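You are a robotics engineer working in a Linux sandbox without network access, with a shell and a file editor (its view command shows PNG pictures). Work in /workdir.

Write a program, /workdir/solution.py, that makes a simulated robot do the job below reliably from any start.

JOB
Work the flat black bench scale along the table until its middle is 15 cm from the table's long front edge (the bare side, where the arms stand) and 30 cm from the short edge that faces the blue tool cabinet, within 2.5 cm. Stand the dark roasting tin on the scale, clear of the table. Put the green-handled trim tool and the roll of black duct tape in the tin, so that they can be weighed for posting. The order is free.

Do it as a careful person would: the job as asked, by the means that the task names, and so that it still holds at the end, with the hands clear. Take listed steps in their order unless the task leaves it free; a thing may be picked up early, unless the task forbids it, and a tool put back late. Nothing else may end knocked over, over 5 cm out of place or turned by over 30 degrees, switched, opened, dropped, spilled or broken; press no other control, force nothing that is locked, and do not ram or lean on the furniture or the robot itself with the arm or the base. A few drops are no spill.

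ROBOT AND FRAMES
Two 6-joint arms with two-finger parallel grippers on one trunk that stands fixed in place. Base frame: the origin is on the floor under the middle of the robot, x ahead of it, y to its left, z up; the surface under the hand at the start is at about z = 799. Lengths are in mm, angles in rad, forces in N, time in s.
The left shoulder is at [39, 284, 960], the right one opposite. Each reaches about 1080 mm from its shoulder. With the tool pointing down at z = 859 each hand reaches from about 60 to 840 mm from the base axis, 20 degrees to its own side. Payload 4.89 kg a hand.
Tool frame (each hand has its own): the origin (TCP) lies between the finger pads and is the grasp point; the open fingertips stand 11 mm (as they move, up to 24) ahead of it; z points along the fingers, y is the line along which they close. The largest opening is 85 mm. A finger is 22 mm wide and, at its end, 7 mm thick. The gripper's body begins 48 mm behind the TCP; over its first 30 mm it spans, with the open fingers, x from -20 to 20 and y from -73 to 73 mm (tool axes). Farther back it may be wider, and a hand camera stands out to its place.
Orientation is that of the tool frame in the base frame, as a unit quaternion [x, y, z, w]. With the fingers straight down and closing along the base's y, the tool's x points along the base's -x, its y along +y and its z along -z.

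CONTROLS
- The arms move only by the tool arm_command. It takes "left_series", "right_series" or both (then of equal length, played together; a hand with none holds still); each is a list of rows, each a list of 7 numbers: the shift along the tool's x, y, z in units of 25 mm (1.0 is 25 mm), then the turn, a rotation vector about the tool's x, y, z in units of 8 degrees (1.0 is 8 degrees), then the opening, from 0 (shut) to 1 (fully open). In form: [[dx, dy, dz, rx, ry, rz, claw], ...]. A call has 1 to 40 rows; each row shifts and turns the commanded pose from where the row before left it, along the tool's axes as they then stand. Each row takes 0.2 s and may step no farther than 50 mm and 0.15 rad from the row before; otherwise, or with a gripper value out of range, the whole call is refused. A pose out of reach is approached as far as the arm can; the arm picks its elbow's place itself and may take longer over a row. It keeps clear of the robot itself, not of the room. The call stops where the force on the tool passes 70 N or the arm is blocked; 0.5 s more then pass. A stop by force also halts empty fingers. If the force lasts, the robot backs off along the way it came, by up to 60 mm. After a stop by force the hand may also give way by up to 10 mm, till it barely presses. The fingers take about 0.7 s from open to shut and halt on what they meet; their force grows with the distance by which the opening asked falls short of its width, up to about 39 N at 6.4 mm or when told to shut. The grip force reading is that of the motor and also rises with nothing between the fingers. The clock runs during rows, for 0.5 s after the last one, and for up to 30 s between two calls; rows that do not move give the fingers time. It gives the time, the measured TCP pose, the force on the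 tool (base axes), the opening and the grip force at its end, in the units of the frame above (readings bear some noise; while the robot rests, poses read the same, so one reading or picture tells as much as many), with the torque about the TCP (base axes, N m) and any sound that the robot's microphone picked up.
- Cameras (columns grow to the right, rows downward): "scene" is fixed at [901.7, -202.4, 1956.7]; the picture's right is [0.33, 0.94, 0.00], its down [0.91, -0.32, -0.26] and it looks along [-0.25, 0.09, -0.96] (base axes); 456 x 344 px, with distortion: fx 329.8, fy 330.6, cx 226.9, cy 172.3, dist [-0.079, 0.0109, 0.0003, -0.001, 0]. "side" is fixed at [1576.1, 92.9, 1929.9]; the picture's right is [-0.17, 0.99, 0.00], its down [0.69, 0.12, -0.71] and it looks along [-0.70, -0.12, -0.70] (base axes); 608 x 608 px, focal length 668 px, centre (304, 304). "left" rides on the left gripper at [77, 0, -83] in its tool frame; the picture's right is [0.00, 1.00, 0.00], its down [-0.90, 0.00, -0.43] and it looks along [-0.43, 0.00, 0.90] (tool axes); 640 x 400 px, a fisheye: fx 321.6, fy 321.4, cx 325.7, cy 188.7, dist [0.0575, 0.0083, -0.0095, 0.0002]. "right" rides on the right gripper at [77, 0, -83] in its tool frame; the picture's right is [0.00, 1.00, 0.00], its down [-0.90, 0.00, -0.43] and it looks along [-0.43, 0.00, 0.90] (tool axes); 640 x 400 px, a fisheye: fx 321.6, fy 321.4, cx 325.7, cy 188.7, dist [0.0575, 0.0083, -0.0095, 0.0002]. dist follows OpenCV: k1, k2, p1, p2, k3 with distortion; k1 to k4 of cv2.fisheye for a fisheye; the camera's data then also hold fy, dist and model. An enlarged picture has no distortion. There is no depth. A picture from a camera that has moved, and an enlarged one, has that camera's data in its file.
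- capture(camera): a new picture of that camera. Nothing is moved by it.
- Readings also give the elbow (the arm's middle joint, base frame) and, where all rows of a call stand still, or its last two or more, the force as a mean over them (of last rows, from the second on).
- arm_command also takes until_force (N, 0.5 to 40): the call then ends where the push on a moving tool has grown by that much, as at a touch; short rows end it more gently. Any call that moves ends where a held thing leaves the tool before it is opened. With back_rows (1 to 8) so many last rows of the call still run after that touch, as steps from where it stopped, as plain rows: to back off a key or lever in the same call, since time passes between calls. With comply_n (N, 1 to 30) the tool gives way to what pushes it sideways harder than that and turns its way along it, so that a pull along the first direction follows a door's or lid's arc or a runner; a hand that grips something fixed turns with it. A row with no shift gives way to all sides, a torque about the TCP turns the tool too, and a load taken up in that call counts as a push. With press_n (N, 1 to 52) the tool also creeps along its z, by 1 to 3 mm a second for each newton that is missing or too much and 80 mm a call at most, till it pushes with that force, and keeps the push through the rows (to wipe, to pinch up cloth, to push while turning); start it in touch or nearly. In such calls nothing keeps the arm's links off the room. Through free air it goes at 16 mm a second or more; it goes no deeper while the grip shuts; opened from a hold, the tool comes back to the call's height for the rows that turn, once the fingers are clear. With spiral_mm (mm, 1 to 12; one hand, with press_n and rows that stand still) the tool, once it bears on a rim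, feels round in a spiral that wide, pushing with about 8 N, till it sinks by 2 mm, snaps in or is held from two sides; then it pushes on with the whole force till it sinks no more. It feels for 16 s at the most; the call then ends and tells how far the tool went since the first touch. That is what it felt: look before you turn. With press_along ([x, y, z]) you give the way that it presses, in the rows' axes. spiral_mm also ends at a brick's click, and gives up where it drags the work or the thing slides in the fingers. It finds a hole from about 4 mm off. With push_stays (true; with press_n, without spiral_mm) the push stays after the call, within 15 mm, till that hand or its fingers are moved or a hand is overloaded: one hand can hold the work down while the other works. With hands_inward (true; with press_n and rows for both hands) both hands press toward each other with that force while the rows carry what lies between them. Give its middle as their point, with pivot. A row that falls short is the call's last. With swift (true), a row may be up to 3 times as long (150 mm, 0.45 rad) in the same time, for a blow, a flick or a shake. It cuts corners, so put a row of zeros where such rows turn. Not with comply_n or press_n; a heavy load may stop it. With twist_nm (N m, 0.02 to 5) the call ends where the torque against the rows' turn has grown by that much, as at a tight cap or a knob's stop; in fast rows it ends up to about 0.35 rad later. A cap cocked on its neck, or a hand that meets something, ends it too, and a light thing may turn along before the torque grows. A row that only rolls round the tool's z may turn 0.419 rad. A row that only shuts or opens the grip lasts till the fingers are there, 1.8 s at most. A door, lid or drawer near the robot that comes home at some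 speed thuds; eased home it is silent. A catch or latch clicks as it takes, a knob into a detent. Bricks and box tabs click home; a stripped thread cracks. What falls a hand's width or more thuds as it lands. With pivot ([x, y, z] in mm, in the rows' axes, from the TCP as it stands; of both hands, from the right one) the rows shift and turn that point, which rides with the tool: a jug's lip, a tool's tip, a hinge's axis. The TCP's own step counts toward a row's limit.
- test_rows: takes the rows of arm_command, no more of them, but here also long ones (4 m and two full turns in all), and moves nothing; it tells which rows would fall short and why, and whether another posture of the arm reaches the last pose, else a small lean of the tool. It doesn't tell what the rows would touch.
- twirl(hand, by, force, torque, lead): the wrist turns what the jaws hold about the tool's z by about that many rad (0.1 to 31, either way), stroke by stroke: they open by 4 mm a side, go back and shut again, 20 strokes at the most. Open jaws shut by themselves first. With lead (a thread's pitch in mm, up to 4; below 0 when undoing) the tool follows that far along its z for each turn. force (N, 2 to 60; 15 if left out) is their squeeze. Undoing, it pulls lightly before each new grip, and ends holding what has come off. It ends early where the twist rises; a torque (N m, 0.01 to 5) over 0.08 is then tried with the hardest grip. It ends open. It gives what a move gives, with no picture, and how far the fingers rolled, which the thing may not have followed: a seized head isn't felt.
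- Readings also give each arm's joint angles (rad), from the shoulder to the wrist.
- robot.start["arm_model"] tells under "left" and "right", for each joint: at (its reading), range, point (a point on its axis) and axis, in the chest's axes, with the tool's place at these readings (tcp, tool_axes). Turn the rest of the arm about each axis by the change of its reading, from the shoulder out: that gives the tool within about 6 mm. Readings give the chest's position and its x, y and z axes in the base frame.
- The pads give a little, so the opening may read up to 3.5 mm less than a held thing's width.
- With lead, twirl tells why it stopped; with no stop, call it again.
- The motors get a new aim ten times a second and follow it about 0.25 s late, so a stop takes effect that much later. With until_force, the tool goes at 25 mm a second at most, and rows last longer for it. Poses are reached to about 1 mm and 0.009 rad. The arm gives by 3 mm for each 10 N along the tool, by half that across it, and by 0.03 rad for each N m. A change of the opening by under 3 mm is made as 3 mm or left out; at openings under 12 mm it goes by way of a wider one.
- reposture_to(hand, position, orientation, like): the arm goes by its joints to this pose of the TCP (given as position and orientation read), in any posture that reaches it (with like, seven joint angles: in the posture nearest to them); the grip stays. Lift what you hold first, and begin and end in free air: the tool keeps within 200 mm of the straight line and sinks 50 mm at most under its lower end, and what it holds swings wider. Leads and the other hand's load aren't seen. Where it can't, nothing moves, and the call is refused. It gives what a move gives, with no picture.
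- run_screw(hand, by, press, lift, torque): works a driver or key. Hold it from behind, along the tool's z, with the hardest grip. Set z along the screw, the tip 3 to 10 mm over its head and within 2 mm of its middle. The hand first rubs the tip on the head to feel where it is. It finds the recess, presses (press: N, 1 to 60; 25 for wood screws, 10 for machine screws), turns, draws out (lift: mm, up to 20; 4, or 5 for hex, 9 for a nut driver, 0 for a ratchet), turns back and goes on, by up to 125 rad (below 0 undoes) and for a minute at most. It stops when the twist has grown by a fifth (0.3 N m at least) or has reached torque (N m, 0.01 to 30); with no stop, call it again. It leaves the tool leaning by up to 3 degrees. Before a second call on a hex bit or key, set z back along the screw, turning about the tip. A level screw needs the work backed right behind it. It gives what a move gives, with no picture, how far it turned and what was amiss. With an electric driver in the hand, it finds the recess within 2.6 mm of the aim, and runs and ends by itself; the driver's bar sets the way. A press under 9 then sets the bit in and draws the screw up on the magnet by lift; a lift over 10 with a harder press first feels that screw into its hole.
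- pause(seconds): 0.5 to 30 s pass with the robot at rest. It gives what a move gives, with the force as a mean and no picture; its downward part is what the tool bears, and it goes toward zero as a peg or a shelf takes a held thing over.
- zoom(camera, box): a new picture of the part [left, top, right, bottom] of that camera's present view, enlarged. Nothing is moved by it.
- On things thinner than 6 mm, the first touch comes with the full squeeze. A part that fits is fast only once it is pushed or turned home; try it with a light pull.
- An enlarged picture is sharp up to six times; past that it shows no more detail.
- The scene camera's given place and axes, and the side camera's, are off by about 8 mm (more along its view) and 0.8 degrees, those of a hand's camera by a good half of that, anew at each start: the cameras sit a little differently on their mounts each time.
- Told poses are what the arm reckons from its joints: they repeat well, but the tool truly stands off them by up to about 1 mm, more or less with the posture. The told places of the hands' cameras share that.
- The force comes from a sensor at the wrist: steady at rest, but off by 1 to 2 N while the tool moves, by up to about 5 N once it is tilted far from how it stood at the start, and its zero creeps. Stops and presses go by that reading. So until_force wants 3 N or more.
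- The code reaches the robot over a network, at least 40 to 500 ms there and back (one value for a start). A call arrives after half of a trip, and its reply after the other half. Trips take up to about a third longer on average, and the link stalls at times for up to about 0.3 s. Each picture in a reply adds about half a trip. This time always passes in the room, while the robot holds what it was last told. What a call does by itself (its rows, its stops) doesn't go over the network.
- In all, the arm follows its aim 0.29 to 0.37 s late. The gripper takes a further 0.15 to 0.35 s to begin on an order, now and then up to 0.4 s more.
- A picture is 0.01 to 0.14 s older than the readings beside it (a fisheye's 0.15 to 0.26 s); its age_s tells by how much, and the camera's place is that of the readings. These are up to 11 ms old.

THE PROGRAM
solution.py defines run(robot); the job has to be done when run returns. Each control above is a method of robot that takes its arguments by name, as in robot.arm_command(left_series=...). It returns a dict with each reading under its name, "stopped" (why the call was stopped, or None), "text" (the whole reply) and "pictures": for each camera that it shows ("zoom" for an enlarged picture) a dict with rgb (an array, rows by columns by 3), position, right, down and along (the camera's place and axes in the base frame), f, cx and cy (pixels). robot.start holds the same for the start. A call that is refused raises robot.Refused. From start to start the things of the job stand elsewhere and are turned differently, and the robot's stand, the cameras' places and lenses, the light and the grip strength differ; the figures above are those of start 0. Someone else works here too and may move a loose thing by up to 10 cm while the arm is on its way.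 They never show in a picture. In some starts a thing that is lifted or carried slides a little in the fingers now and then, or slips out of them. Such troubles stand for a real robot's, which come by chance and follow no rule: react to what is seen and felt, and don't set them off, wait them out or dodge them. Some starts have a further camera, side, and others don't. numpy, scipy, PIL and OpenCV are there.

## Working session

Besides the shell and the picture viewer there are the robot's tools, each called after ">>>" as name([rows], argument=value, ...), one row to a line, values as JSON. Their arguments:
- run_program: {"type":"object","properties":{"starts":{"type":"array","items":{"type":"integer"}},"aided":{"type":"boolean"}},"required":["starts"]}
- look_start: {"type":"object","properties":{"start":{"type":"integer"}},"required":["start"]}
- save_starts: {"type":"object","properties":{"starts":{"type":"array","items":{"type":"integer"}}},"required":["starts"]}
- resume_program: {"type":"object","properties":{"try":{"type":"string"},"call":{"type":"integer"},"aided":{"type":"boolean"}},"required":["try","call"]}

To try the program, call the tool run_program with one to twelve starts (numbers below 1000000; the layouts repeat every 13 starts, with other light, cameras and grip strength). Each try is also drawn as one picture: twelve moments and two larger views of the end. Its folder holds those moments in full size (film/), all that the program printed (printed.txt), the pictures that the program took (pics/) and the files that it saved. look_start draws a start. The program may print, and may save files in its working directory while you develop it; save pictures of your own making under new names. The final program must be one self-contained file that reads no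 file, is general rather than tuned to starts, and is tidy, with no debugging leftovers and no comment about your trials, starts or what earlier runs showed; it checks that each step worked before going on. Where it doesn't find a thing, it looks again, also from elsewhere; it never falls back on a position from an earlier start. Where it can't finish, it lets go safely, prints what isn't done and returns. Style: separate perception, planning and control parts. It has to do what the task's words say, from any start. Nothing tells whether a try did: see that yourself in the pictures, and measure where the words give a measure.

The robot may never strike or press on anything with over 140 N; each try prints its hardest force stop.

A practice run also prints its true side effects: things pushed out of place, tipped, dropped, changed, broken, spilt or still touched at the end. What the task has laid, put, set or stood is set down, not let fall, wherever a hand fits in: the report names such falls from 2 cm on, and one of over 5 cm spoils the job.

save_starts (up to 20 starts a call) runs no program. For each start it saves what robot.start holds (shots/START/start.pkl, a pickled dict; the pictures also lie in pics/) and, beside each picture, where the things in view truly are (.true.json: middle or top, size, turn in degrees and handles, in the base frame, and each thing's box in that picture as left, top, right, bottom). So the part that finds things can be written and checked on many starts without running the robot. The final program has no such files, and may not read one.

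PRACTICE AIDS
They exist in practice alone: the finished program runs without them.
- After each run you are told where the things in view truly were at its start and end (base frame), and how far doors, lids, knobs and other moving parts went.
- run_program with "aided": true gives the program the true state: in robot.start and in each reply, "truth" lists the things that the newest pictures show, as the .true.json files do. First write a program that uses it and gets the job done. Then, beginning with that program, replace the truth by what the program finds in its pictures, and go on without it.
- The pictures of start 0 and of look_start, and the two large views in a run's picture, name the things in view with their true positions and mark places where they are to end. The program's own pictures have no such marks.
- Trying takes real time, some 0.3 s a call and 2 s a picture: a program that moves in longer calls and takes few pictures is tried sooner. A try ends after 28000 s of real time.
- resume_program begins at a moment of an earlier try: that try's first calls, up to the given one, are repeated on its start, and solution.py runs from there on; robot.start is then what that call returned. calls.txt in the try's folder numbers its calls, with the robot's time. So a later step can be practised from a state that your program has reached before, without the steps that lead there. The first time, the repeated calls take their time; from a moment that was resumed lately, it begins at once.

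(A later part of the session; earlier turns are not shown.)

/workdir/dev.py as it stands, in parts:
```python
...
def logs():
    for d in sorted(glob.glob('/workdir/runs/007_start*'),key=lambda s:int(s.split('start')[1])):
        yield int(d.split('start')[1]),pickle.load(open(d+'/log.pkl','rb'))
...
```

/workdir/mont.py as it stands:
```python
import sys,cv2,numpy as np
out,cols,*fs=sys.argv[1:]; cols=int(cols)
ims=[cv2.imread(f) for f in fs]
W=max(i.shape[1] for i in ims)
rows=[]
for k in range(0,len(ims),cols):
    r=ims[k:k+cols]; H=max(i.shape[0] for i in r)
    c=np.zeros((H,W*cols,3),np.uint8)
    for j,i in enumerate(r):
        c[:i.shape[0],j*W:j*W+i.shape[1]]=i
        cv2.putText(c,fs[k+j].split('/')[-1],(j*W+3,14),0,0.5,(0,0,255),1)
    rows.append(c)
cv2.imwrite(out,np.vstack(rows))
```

```bash
cd /workdir && cat src/p2_view.py && cat dev.py && cat t1.py && cat lib0.py && cat solution.py
```

```text
# ======================================================================================================
# Perception: pictures and the calibration of the hands' cameras
# ======================================================================================================

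class Grid:
    """A level raster: rows run along the base's x, columns along its y."""

    def __init__(self, low, high, cell):
        self.low, self.cell = np.array(low[:2], float), cell
        self.shape = tuple(int((high[k] - low[k]) / cell) + 1 for k in range(2))

    @staticmethod
    def around(point, reach, cell):
        return Grid(np.array(point[:2]) - reach, np.array(point[:2]) + reach, cell)

    def point(self, row, column, z):
        row, column = np.broadcast_arrays(row, column)
        return np.stack([self.low[0] + row * self.cell, self.low[1] + column * self.cell, np.full(row.shape, z)], -1)

    def points(self, z):
        return self.point(*np.indices(self.shape), z)


class View:
    """One picture with its camera; `hidden` marks the pixels that the robot's hands cover."""

    def __init__(self, picture, hands=(), own=None, mount=None):
        self.lens, self.hands, self.own = picture, hands, own
        self.rgb = np.asarray(picture["rgb"], np.float32)
        axes = np.stack([picture[key] for key in ("right", "down", "along")], axis=1)
        self.told = Pose(np.array(picture["position"], float), axes)
        self.remount(np.zeros(6) if mount is None else mount)

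    def remount(self, mount):
        self.camera = self.told @ Pose(mount[:3], turn(mount[3:]))
        self.hidden = np.zeros(self.rgb.shape[:2], np.uint8)
        lattice = np.array(list(itertools.product(np.linspace(0, 1, 5), repeat=3)))
        for name, pose, opening in self.hands:
            for low, high in gripper_boxes(opening) + ([] if name == self.own else WRIST_BOXES):
                pixels, ahead = self.project(pose.to_world(np.array(low) + lattice * np.subtract(high, low)))
                if ahead.sum() > 2:
                    cv2.fillConvexPoly(self.hidden, cv2.convexHull(pixels[ahead].round().astype(np.int32)), 1)
        self.hidden = cv2.dilate(self.hidden, np.ones((7, 7), np.uint8))

    def project(self, points):
        """Pixels of the points, and which of them lie in the lens's field."""
        x, y, z = np.moveaxis(self.camera.to_local(points), -1, 0)
        r = np.hypot(x, y) + 1e-9
        angle = np.arctan2(r, z)
        model, k = self.lens.get("model"), self.lens.get("dist")
        if model == "fisheye":
            a2 = angle * angle
            gain = angle * (1 + a2 * (k[0] + a2 * (k[1] + a2 * (k[2] + a2 * k[3])))) / r
            u, v, ahead = x * gain, y * gain, angle < 78 * DEG
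        else:
            ahead = angle < 55 * DEG
            u, v = np.where(ahead, x / np.maximum(z, 1), 0), np.where(ahead, y / np.maximum(z, 1), 0)
            if model:
                r2 = u * u + v * v
                gain = 1 + r2 * (k[0] + r2 * (k[1] + r2 * k[4]))
                u, v = (u * gain + 2 * k[2] * u * v + k[3] * (r2 + 2 * u * u),
                        v * gain + k[2] * (r2 + 2 * v * v) + 2 * k[3] * u * v)
        lens = self.lens
        pixels = np.stack([lens["cx"] + lens["f"] * u, lens["cy"] + lens.get("fy", lens["f"]) * v], -1)
        return pixels - 0.5, ahead

    def sample(self, points):
        """Colours at a two-dimensional array of points, and which of them are seen."""
        pixels, ahead = self.project(points)
        pixels = pixels.astype(np.float32)
        colours = cv2.remap(self.rgb, pixels, None, cv2.INTER_LINEAR, borderMode=cv2.BORDER_REPLICATE)
        hidden = cv2.remap(self.hidden, pixels, None, cv2.INTER_NEAREST, borderValue=1)
        return colours, ahead & (hidden == 0)

    def overhead(self, grid, z):
        """The picture as seen from straight above, true for whatever lies at height z."""
        fine = Grid(grid.low - grid.cell / 4, grid.low + (np.array(grid.shape) - 0.6) * grid.cell, grid.cell / 2)
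        colours, seen = self.sample(fine.points(z))
        size = grid.shape[::-1]
        return (cv2.resize(colours, size, interpolation=cv2.INTER_AREA),
                cv2.resize(seen.astype(np.float32), size, interpolation=cv2.INTER_AREA) > 0.99)


def match_patches(first, second, z):
    """Pairs of points at height z under which the two views show the same patch of texture."""
    patch, search = 9, 20
    grid = Grid.around((first.camera.p + second.camera.p) / 2, 330, 1.5)
    greys, usable = [], []
    for view in (first, second):
        colours, seen = view.overhead(grid, z)
        grey = cv2.GaussianBlur(colours.mean(axis=2), (0, 0), 0.8)
        greys.append(grey - cv2.GaussianBlur(grey, (0, 0), 5))
        seen &= np.linalg.norm(grid.points(z) - view.camera.p, axis=-1) < 1.7 * (view.camera.p[2] - z)
        usable.append(cv2.erode(seen.astype(np.uint8), np.ones((2 * patch + 7,) * 2, np.uint8)))
    both, rim = usable[0] & usable[1], patch + search
    both[:rim], both[-rim:], both[:, :rim], both[:, -rim:] = 0, 0, 0, 0
    corners = cv2.goodFeaturesToTrack(np.arcsinh(greys[0] / 6), 400, 0.01, 7, mask=both, blockSize=7)
    pairs = []
    for column, row in [] if corners is None else corners[:, 0].astype(int):
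        score = cv2.matchTemplate(greys[1][row - rim:row + rim + 1, column - rim:column + rim + 1],
                                  greys[0][row - patch:row + patch + 1, column - patch:column + patch + 1],
                                  cv2.TM_CCOEFF_NORMED)
        i, j = np.unravel_index(score.argmax(), score.shape)
        if score[i, j] > 0.7 and 0 < i < 2 * search and 0 < j < 2 * search:
            di, dj = peak_offset(*score[i - 1:i + 2, j]), peak_offset(*score[i, j - 1:j + 2])
            pairs.append((grid.point(row, column, z), grid.point(row + i + di - search, column + j + dj - search, z)))
    return np.array(pairs).reshape(-1, 2, 3)


def peak_offset(before, at, after):
    return np.clip(0.5 * (before - after) / np.minimum(before - 2 * at + after, -1e-9), -0.5, 0.5)


def calibrate_mount(views, surface, surface_error):
    """How a hand's camera truly sits on its mount (shift, turn), and the height of the mat that its views show."""
    rays = []
    for first, second in itertools.combinations(views, 2):
        pairs = match_patches(first, second, surface)
        if len(pairs):
            rays.append([(v.told, unit(v.camera.to_local(pairs[:, k]))) for k, v in enumerate((first, second))])
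    if sum(len(pair[0][1]) for pair in rays) < 40:
        return np.zeros(6), surface

    def misfit(x, softness):
        mount, gaps = Pose(x[:3], turn(x[3:6])), []
        for pair in rays:
            hits = []
            for told, directions in pair:
                camera = told @ mount
                along = directions @ camera.R.T
                hits.append(camera.p + along * ((surface + x[6] - camera.p[2]) / along[:, 2:]))
            gaps.append((hits[0] - hits[1])[:, :2])
        gaps = np.concatenate(gaps)
        size = (gaps ** 2).sum(axis=1, keepdims=True) / softness ** 2 + 1e-12
        soft = gaps / softness * np.sqrt(np.log1p(size) / size)
        return np.concatenate([0.4 * soft.ravel(), x[:3] / 4, x[3:6] / (0.45 * DEG), [x[6] / surface_error]])

    x = np.zeros(7)
    for softness in (8.0, 3.0, 1.2):
        x = least_squares(misfit, x, args=(softness,), x_scale=[1, 1, 1, 0.003, 0.003, 0.003, 1]).x
    return x[:6], surface + x[6]


import glob,pickle,types,sys,numpy as np,cv2,math
def build():
    return ''.join(open(f).read() for f in sorted(glob.glob('/workdir/src/p*.py')))
S=types.ModuleType('S'); sys.modules['S']=S; exec(compile(build(),'built','exec'),S.__dict__)
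def view(l,mount=None):
    st=l['state']
    hands=[(h,S.Pose(np.array(st[h+'_position']),S.Rotation.from_quat(st[h+'_orientation']).as_matrix()),st[h+'_width']) for h in S.HANDS]
    return S.View(l['pic'],hands,l['hand'],mount)
def logs():
    for d in sorted(glob.glob('/workdir/runs/007_start*'),key=lambda s:int(s.split('start')[1])):
        yield int(d.split('start')[1]),pickle.load(open(d+'/log.pkl','rb'))
def bgr(v): return v.rgb[:,:,::-1].clip(0,255).astype(np.uint8).copy()
from dev import *
import time
M={}
for s,log in logs():
    for h in S.HANDS:
        t=time.time()
        vs=[view(l) for l in log if l['hand']==h and l['tag']=='survey']
        n=[len(S.match_patches(a,b,799)) for a,b in S.itertools.combinations(vs,2)]
        t=time.time()
        m,z=S.calibrate_mount(vs,799,10)
        t=time.time()-t
        m2,z2=S.calibrate_mount(vs,800,0.3); M[s,h]=m2
        print(s,h,n,np.round(m[:3],1),np.round(np.degrees(m[3:]),2),round(z,1),'|',np.round(m2[:3],1),np.round(np.degrees(m2[3:]),2),round(t,1))
pickle.dump(M,open('mounts.pkl','wb'))
ims=[]
for k in (0,5,13):
    v=view(log[k],M[s,log[k]['hand']]); im=bgr(v); c,_=cv2.findContours(v.hidden,cv2.RETR_LIST,1); cv2.drawContours(im,c,-1,(0,0,255),1); ims.append(im[150:])
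cv2.imwrite('v/a.png',np.hstack(ims))
import numpy as np, cv2, pickle, math
from scipy.spatial.transform import Rotation as Rot

def down(yaw, lean=0.0):
    """tool pointing down; yaw 0: tool x = -base x, y = +base y"""
    R0=np.array([[-1,0,0],[0,1,0],[0,0,-1.]])
    return Rot.from_euler('z',yaw).as_matrix()@Rot.from_euler('y',-lean).as_matrix()@R0
def rows_for(p0,R0,p1,R1,claw,step=40,turn=0.13):
    rv=Rot.from_matrix(R0.T@R1).as_rotvec()
    n=max(1,int(math.ceil(max(np.linalg.norm(p1-p0)/step,np.linalg.norm(rv)/turn))))
    rows=[];R=R0
    for i in range(n):
        d=R.T@((p1-p0)/n)/25
        rows.append([*map(float,d),*map(float,rv/n/math.radians(8)),float(claw)])
        R=R@Rot.from_rotvec(rv/n).as_matrix()
    return rows
class Bot:
    def __init__(s,robot):
        s.r=robot; s.last=robot.start; s.claw={'left':1.0,'right':1.0}; s.n=0; s.truth={}
        s.note(robot.start)
    def note(s,r):
        if 'left_position' in r: s.last=r
        for t in (r.get('truth') or []): 
            s.truth[t['name']]=t
        return r
    def pose(s,h): return np.array(s.last[h+'_position'],float),Rot.from_quat(s.last[h+'_orientation']).as_matrix()
    def move(s,h,p,R=None,claw=None,step=40,turn=0.13,**kw):
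        p0,R0=s.pose(h)
        if R is None:R=R0
        if claw is not None: s.claw[h]=claw
        rows=rows_for(p0,R0,np.array(p,float),R,s.claw[h],step,turn)
        for i in range(0,len(rows),40):
            r=s.note(s.r.arm_command(**{h+'_series':rows[i:i+40]},**kw))
            if r['stopped']: break
        print('move',h,np.round(p),'->',r[h+'_position'],'F',r[h+'_force'],'T',r[h+'_ft_torque'],'w',r[h+'_width'],'ff',r[h+'_finger_force'],'stop',r['stopped'],'t',r['t'],list(r.get('pictures',{})))
        return r
    def grip(s,h,claw,n=1):
        s.claw[h]=claw
        r=s.note(s.r.arm_command(**{h+'_series':[[0,0,0,0,0,0,claw]]*n}))
        print('grip',h,claw,r[h+'_position'],'F',r[h+'_force'],'T',r[h+'_ft_torque'],'w',r[h+'_width'],'ff',r[h+'_finger_force'],'stop',r['stopped'])
        return r
    def save(s,name,r):
        pickle.dump(r,open(name+'.pkl','wb'))
import numpy as np, cv2, pickle, math
from scipy.spatial.transform import Rotation as Rot

def down(yaw, lean=0.0):
    """tool pointing down; yaw 0: tool x = -base x, y = +base y"""
    R0=np.array([[-1,0,0],[0,1,0],[0,0,-1.]])
    return Rot.from_euler('z',yaw).as_matrix()@Rot.from_euler('y',-lean).as_matrix()@R0
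def rows_for(p0,R0,p1,R1,claw,step=40,turn=0.13):
    rv=Rot.from_matrix(R0.T@R1).as_rotvec()
    n=max(1,int(math.ceil(max(np.linalg.norm(p1-p0)/step,np.linalg.norm(rv)/turn))))
    rows=[];R=R0
    for i in range(n):
        d=R.T@((p1-p0)/n)/25
        rows.append([*map(float,d),*map(float,rv/n/math.radians(8)),float(claw)])
        R=R@Rot.from_rotvec(rv/n).as_matrix()
    return rows
class Bot:
    def __init__(s,robot):
        s.r=robot; s.last=robot.start; s.claw={'left':1.0,'right':1.0}; s.n=0; s.truth={}
        s.note(robot.start)
    def note(s,r):
        if 'left_position' in r: s.last=r
        for t in (r.get('truth') or []): 
            s.truth[t['name']]=t
        return r
    def pose(s,h): return np.array(s.last[h+'_position'],float),Rot.from_quat(s.last[h+'_orientation']).as_matrix()
    def move(s,h,p,R=None,claw=None,step=40,turn=0.13,**kw):
        p0,R0=s.pose(h)
        if R is None:R=R0
        if claw is not None: s.claw[h]=claw
        rows=rows_for(p0,R0,np.array(p,float),R,s.claw[h],step,turn)
        for i in range(0,len(rows),40):
            r=s.note(s.r.arm_command(**{h+'_series':rows[i:i+40]},**kw))
            if r['stopped']: break
        print('move',h,np.round(p),'->',r[h+'_position'],'F',r[h+'_force'],'T',r[h+'_ft_torque'],'w',r[h+'_width'],'ff',r[h+'_finger_force'],'stop',r['stopped'],'t',r['t'],list(r.get('pictures',{})))
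        return r
    def grip(s,h,claw,n=1):
        s.claw[h]=claw
        r=s.note(s.r.arm_command(**{h+'_series':[[0,0,0,0,0,0,claw]]*n}))
        print('grip',h,claw,r[h+'_position'],'F',r[h+'_force'],'T',r[h+'_ft_torque'],'w',r[h+'_width'],'ff',r[h+'_finger_force'],'stop',r['stopped'])
        return r
    def save(s,name,r):
        pickle.dump(r,open(name+'.pkl','wb'))
def U(a): return np.array([math.cos(a),math.sin(a)])
def leaned(yaw,out,ang):
    ax=np.cross([0,0,1],[*out,0])
    return Rot.from_rotvec(ax*ang).as_matrix()@down(yaw)
def wrap(a,p=2*math.pi): return (a+p/2)%p-p/2
def run(robot):
    b=Bot(robot); log=[]
    def see(h,tag):
        b.note(robot.pause(seconds=0.5))
        r=b.note(robot.capture(camera=h))
        log.append(dict(tag=tag,hand=h,pic=r['pictures'][h],truth=dict(b.truth),state={k:v for k,v in b.last.items() if k not in('pictures','truth','text')}))
    d=math.radians
    b.move('left',[450,450,1150],down(0))
    for p,R in [((330,-400,1150),down(0)),((700,-400,1080),down(0)),((700,-330,1020),leaned(d(90),U(d(-90)),d(18))),((720,-400,1020),leaned(d(-80),U(d(90)),d(18)))]:
        b.move('right',p,R); see('right','survey')
    t=b.truth['duct tape roll']; c=np.array(t['centre'][:2])
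    b.move('right',[*(c+[-48,0]),960],down(d(0))); see('right','tape_hi')
    c=np.array(b.truth['duct tape roll']['centre'][:2])
    b.move('right',[*(c+[-48,0]),890],down(d(90)),claw=0.6); see('right','tape_lo')
    b.move('right',[*(c+[-48,0]),960],down(d(90)),claw=1.0)
    s=b.truth['bench scale']; c=np.array(s['centre'][:2]); a=d(s['yaw']+90)
    b.move('right',[*c,1060],down(a+d(90))); see('right','scale_hi')
    s=b.truth['bench scale']; c=np.array(s['centre'][:2]); a=d(s['yaw']+90)
    b.move('right',[*(c+U(a+d(90))*108),870],down(a+d(90))); see('right','scale_lo')
    b.move('right',[*(c+U(a+d(90))*108),1000],down(a+d(90)))
    b.move('right',[400,-550,1150],down(0))
    for p,R in [((430,330,1150),down(0)),((700,250,1080),down(0)),((700,180,1020),leaned(d(-90),U(d(90)),d(18))),((720,250,1020),leaned(d(80),U(d(-90)),d(18)))]:
        b.move('left',p,R); see('left','survey')
    t=b.truth['trim clip tool']; a=d(t['yaw']+122); p=np.array(t['centre'][:2])-U(a)*58
    b.move('left',[*p,950],down(a)); see('left','tool_hi')
    t=b.truth['trim clip tool']; a=d(t['yaw']+122); p=np.array(t['centre'][:2])-U(a)*58
    b.move('left',[*p,875],down(a),claw=0.65); see('left','tool_lo')
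    b.move('left',[*p,1000],down(a),claw=1.0)
    t=b.truth['roasting tin']; c=np.array(t['centre'][:2]); a=wrap(d(t['yaw']+90),math.pi)
    b.move('left',[*c,1090],down(a)); see('left','tin_hi')
    t=b.truth['roasting tin']; c=np.array(t['centre'][:2]); a=wrap(d(t['yaw']+90),math.pi)
    R=leaned(a-d(90) if a>0 else a+d(90),-U(a),d(15)); p=np.array([*(c-U(a)*92),833])
    b.move('left',p-R[:,2]*70,R,claw=0.6); see('left','tin_lo')
    b.move('left',p-R[:,2]*200,R)
    b.save('log',log)
```

View /workdir/start0/pics/000_side.png

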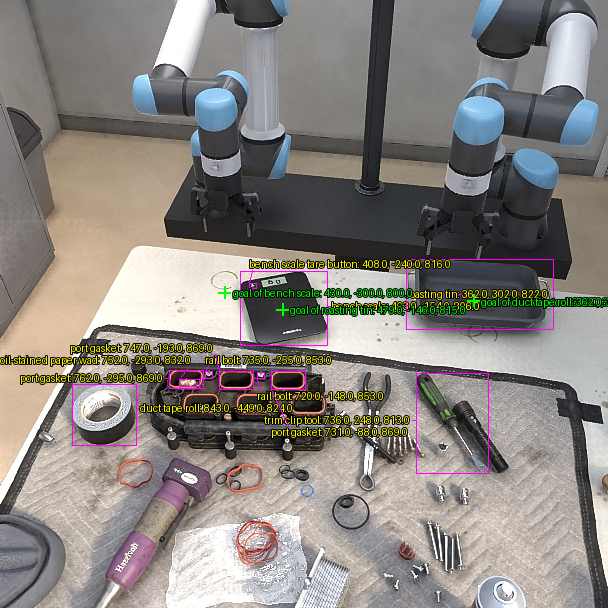

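```bash
cd /workdir && cat > m1.py <<'E'
from dev import *
L=dict(logs())
s=int(sys.argv[1])
ims=[cv2.resize(l['pic']['rgb'][:,:,::-1],None,fx=0.75,fy=0.75,interpolation=cv2.INTER_AREA) for l in L[s]]
rows=[np.hstack(ims[i:i+4]) for i in range(0,16,4)]
cv2.imwrite('v/a.png',np.vstack(rows))
for k,v in L[s][-1]['truth'].items(): print(k,{a:b for a,b in v.items() if a!='name'})
E
python3 m1.py 0
```

```text
bench scale {'centre': [463.0, -154.0, 806.0], 'size': [170.0, 220.0, 18.0], 'yaw': -65.0, 'tilt': 0, 'foot_top_z': [797.0, 815.0]}
bare table strip {'top': [425.0, 200.0, 797.0], 'size': [1540.0, 270.0], 'yaw': -90.0}
roasting tin {'centre': [362.0, 302.0, 822.0], 'size': [340.0, 200.0, 50.0], 'yaw': -86.0, 'tilt': 0, 'foot_top_z': [797.0, 847.0], 'handles': [[350.0, 469.0, 844.0], [374.0, 135.0, 844.0]]}
bench scale pan {'top': [479.0, -146.0, 815.0], 'size': [146.0, 140.0], 'yaw': -65.0}
trim clip tool {'centre': [736.0, 248.0, 813.0], 'size': [146.0, 222.0, 30.0], 'yaw': -90.0, 'tilt': 2, 'foot_top_z': [794.0, 832.0]}
duct tape roll {'centre': [843.0, -449.0, 824.0], 'size': [116.0, 116.0, 49.0], 'yaw': -90.0, 'tilt': 0, 'foot_top_z': [800.0, 849.0]}
bench scale tare button {'centre': [408.0, -240.0, 816.0], 'handles': [[408.0, -240.0, 818.0]], 'moves': 'slides', 'axis': [0.0, 0.0, -1.0], 'now': -0.0, 'shut_open': [0.0, 2.0]}
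near third captive bolt {'centre': [700.0, -270.0, 842.0], 'moves': 'slides', 'axis': [0.0, 0.0, 1.0], 'now': -0.0, 'shut_open': [0.0, 10.0]}
near second captive bolt {'centre': [684.0, -168.0, 842.0], 'moves': 'slides', 'axis': [0.0, 0.0, 1.0], 'now': -0.0, 'shut_open': [0.0, 10.0]}
rail bolt {'centre': [735.0, -255.0, 853.0], 'size': [13.0, 13.0, 26.0], 'yaw': -90.0, 'tilt': 0, 'foot_top_z': [840.0, 865.0]}
port gasket {'centre': [784.0, -38.0, 869.0], 'size': [68.0, 50.0, 6.0], 'yaw': -90.0, 'tilt': 0, 'foot_top_z': [866.0, 872.0]}
near right captive bolt {'centre': [742.0, -366.0, 849.0], 'moves': 'slides', 'axis': [0.0, 0.0, 1.0], 'now': -0.0, 'shut_open': [0.0, 10.0]}
oil-stained paper wad {'centre': [752.0, -293.0, 832.0], 'corners': [[766.0, -312.0, 845.0], [765.0, -273.0, 846.0], [739.0, -275.0, 821.0], [737.0, -310.0, 819.0]], 'top_z': 860.0}
dust cap {'centre': [704.0, -428.0, 811.0], 'size': [31.0, 32.0, 22.0], 'yaw': -90.0, 'tilt': 0, 'foot_top_z': [800.0, 822.0]}
far right captive bolt {'centre': [878.0, -293.0, 849.0], 'moves': 'slides', 'axis': [0.0, 0.0, 1.0], 'now': -0.0, 'shut_open': [0.0, 10.0]}
dirty paper wad {'centre': [831.0, -244.0, 832.0], 'corners': [[852.0, -253.0, 812.0], [844.0, -224.0, 816.0], [809.0, -235.0, 850.0], [821.0, -265.0, 841.0]], 'top_z': 856.0}
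drive adapter {'centre': [909.0, -544.0, 808.0], 'size': [16.0, 17.0, 36.0], 'yaw': 161.0, 'tilt': 90, 'foot_top_z': [797.0, 819.0]}
runner gasket {'centre': [951.0, -346.0, 803.0], 'size': [66.0, 61.0, 6.0], 'yaw': -90.0, 'tilt': 0, 'foot_top_z': [800.0, 806.0]}
near left captive bolt {'centre': [692.0, -27.0, 847.0], 'moves': 'slides', 'axis': [0.0, 0.0, 1.0], 'now': -0.0, 'shut_open': [0.0, 10.0]}
universal joint {'centre': [755.0, 28.0, 807.0], 'size': [14.0, 14.0, 19.0], 'yaw': 57.0, 'tilt': 91, 'foot_top_z': [800.0, 814.0]}
swivel drive {'centre': [764.0, 14.0, 807.0], 'moves': 'turns', 'axis': [0.02, -0.01, 1.0], 'pivot': [764.0, 22.0, 807.0], 'now': 0.0, 'shut_open': [-10.0, 115.0]}
flashlight button {'centre': [741.0, 293.0, 834.0], 'moves': 'slides', 'axis': [-0.04, -0.03, -1.0], 'now': -0.0, 'shut_open': [0.0, 2.0]}
flashlight {'centre': [756.0, 302.0, 817.0], 'size': [37.0, 37.0, 136.0], 'yaw': -58.0, 'tilt': 87, 'foot_top_z': [795.0, 839.0]}
13 mm hex socket {'centre': [807.0, 233.0, 813.0], 'size': [18.0, 19.0, 26.0], 'yaw': 110.0, 'tilt': 0, 'foot_top_z': [800.0, 826.0]}
star-drive screw {'centre': [803.0, 188.0, 806.0], 'size': [46.0, 12.0, 12.0], 'yaw': -152.0, 'tilt': 0, 'foot_top_z': [800.0, 812.0]}
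rusty hex screw {'centre': [806.0, 129.0, 806.0], 'size': [49.0, 12.0, 12.0], 'yaw': -179.0, 'tilt': 0, 'foot_top_z': [800.0, 812.0]}
lockout tail cap {'centre': [823.0, 345.0, 813.0], 'moves': 'turns', 'axis': [-0.84, -0.54, 0.05], 'pivot': [831.0, 350.0, 812.0], 'now': 0.0, 'shut_open': [0.0, 90.0]}
hose pliers {'centre': [772.0, 102.0, 805.0], 'size': [41.0, 284.0, 12.0], 'yaw': -90.0, 'tilt': 1, 'foot_top_z': [798.0, 812.0]}
pliers handle {'centre': [761.0, 84.0, 805.0], 'moves': 'turns', 'axis': [0.01, 0.0, 1.0], 'pivot': [829.0, 93.0, 804.0], 'now': -0.0, 'shut_open': [0.0, 22.0]}
```

View /workdir/v/a.png

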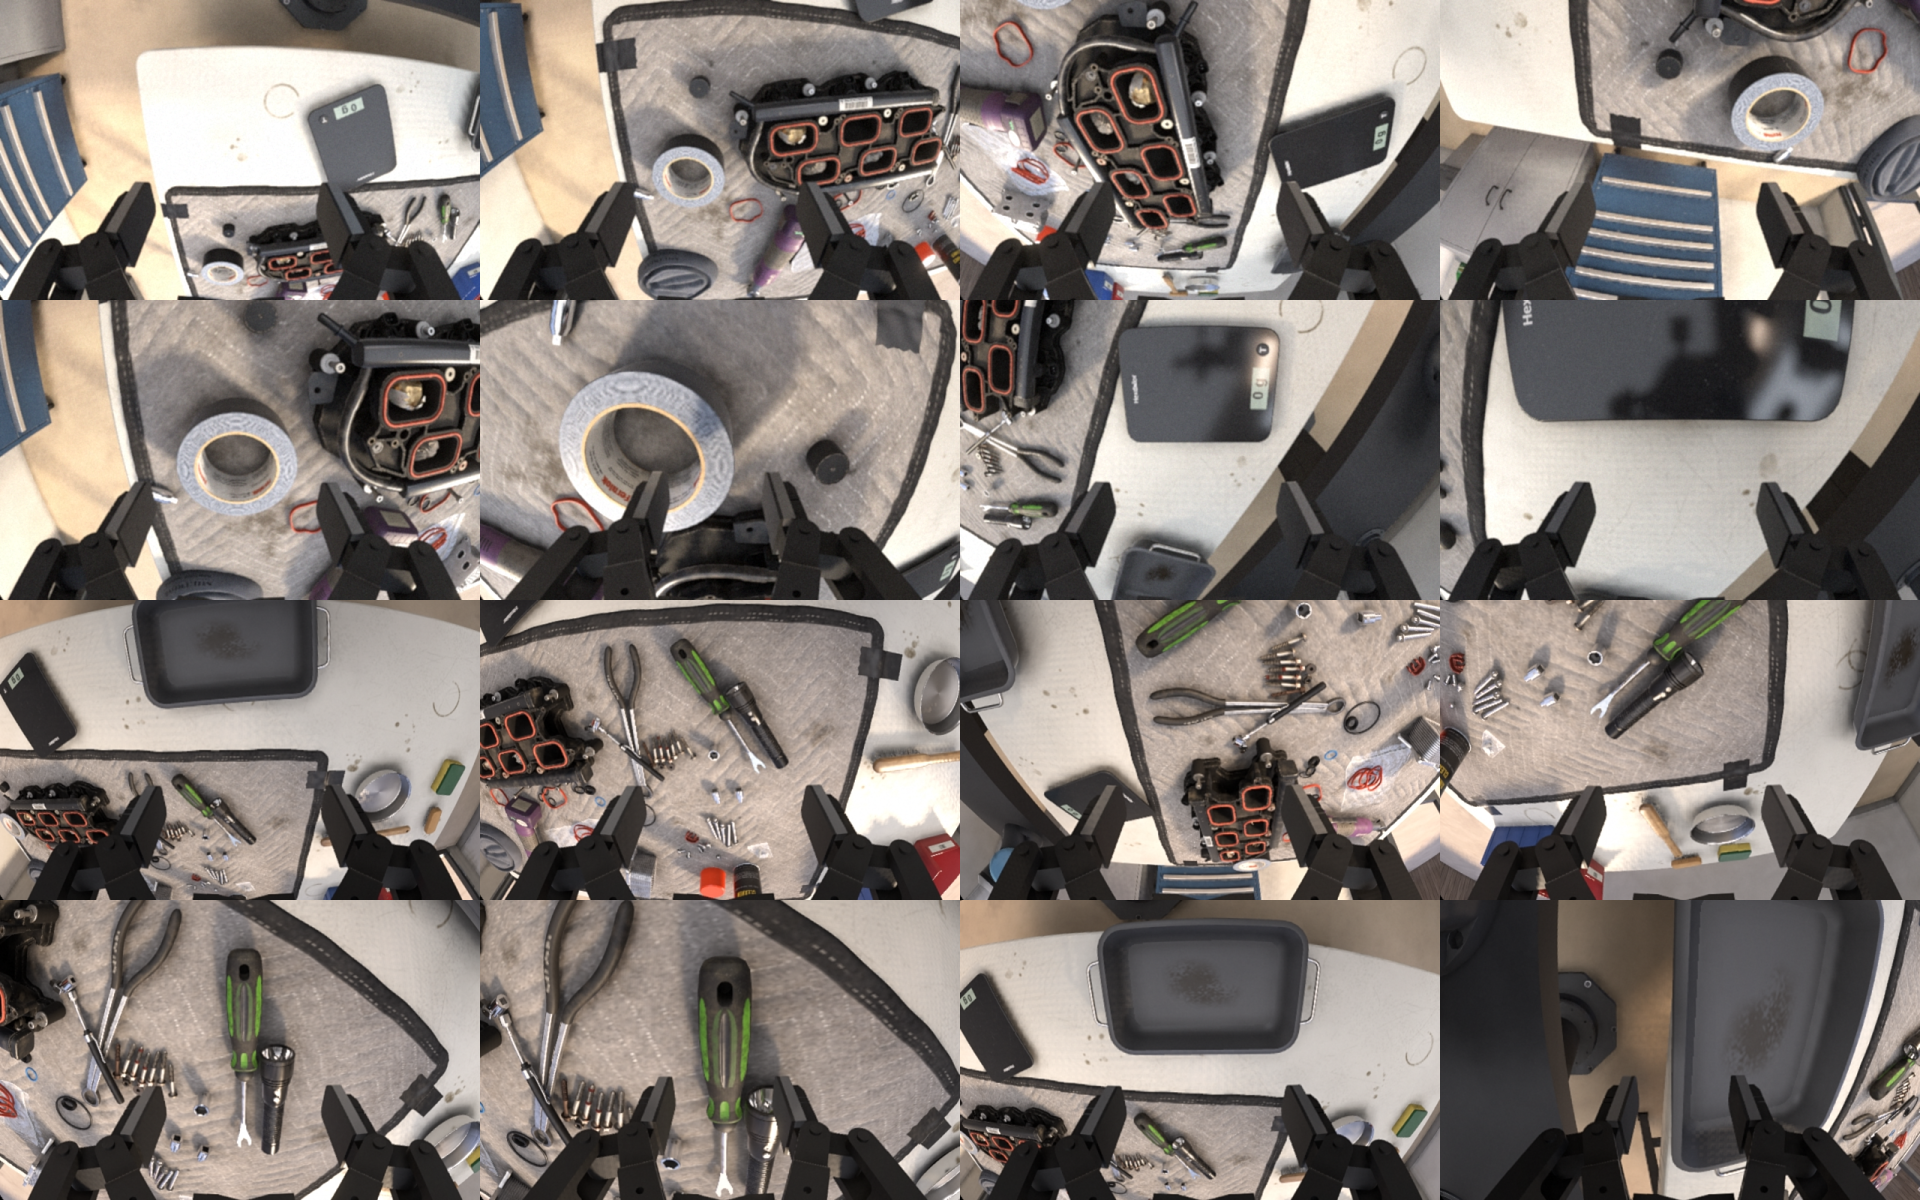

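```bash
cd /workdir && ls runs/006*/pics runs/005*/pics runs/003*/pics | grep -v json | tr '\n' ' '; d=$(ls -d runs/006*|head -1); python3 mont.py v/a.png 3 $d/pics/091_left.png $d/pics/095_left.png $d/pics/135_right.png $d/pics/141_right.png
```

```text
runs/003_start0/pics: 000_left.png 000_right.png 000_scene.png 000_side.png 007_right.png 011_side.png 014_side.png 016_side.png 021_side.png 025_left.png 029_side.png 031_side.png 035_side.png 036_left.png 037_zoom.png 041_side.png 042_zoom.png  runs/005_start0/pics: 055_left.png 060_left.png 064_left.png 068_left.png 072_left.png 077_right.png 085_right.png 087_right.png 091_right.png 093_right.png 096_zoom.png  runs/006_start0/pics: 054_side.png 061_left.png 065_left.png 071_left.png 075_left.png 081_left.png 085_left.png 091_left.png 095_left.png 099_left.png 108_right.png 114_right.png 117_right.png 123_right.png 127_right.png 133_right.png 135_right.png 139_right.png 141_right.png 143_zoom.png 
```

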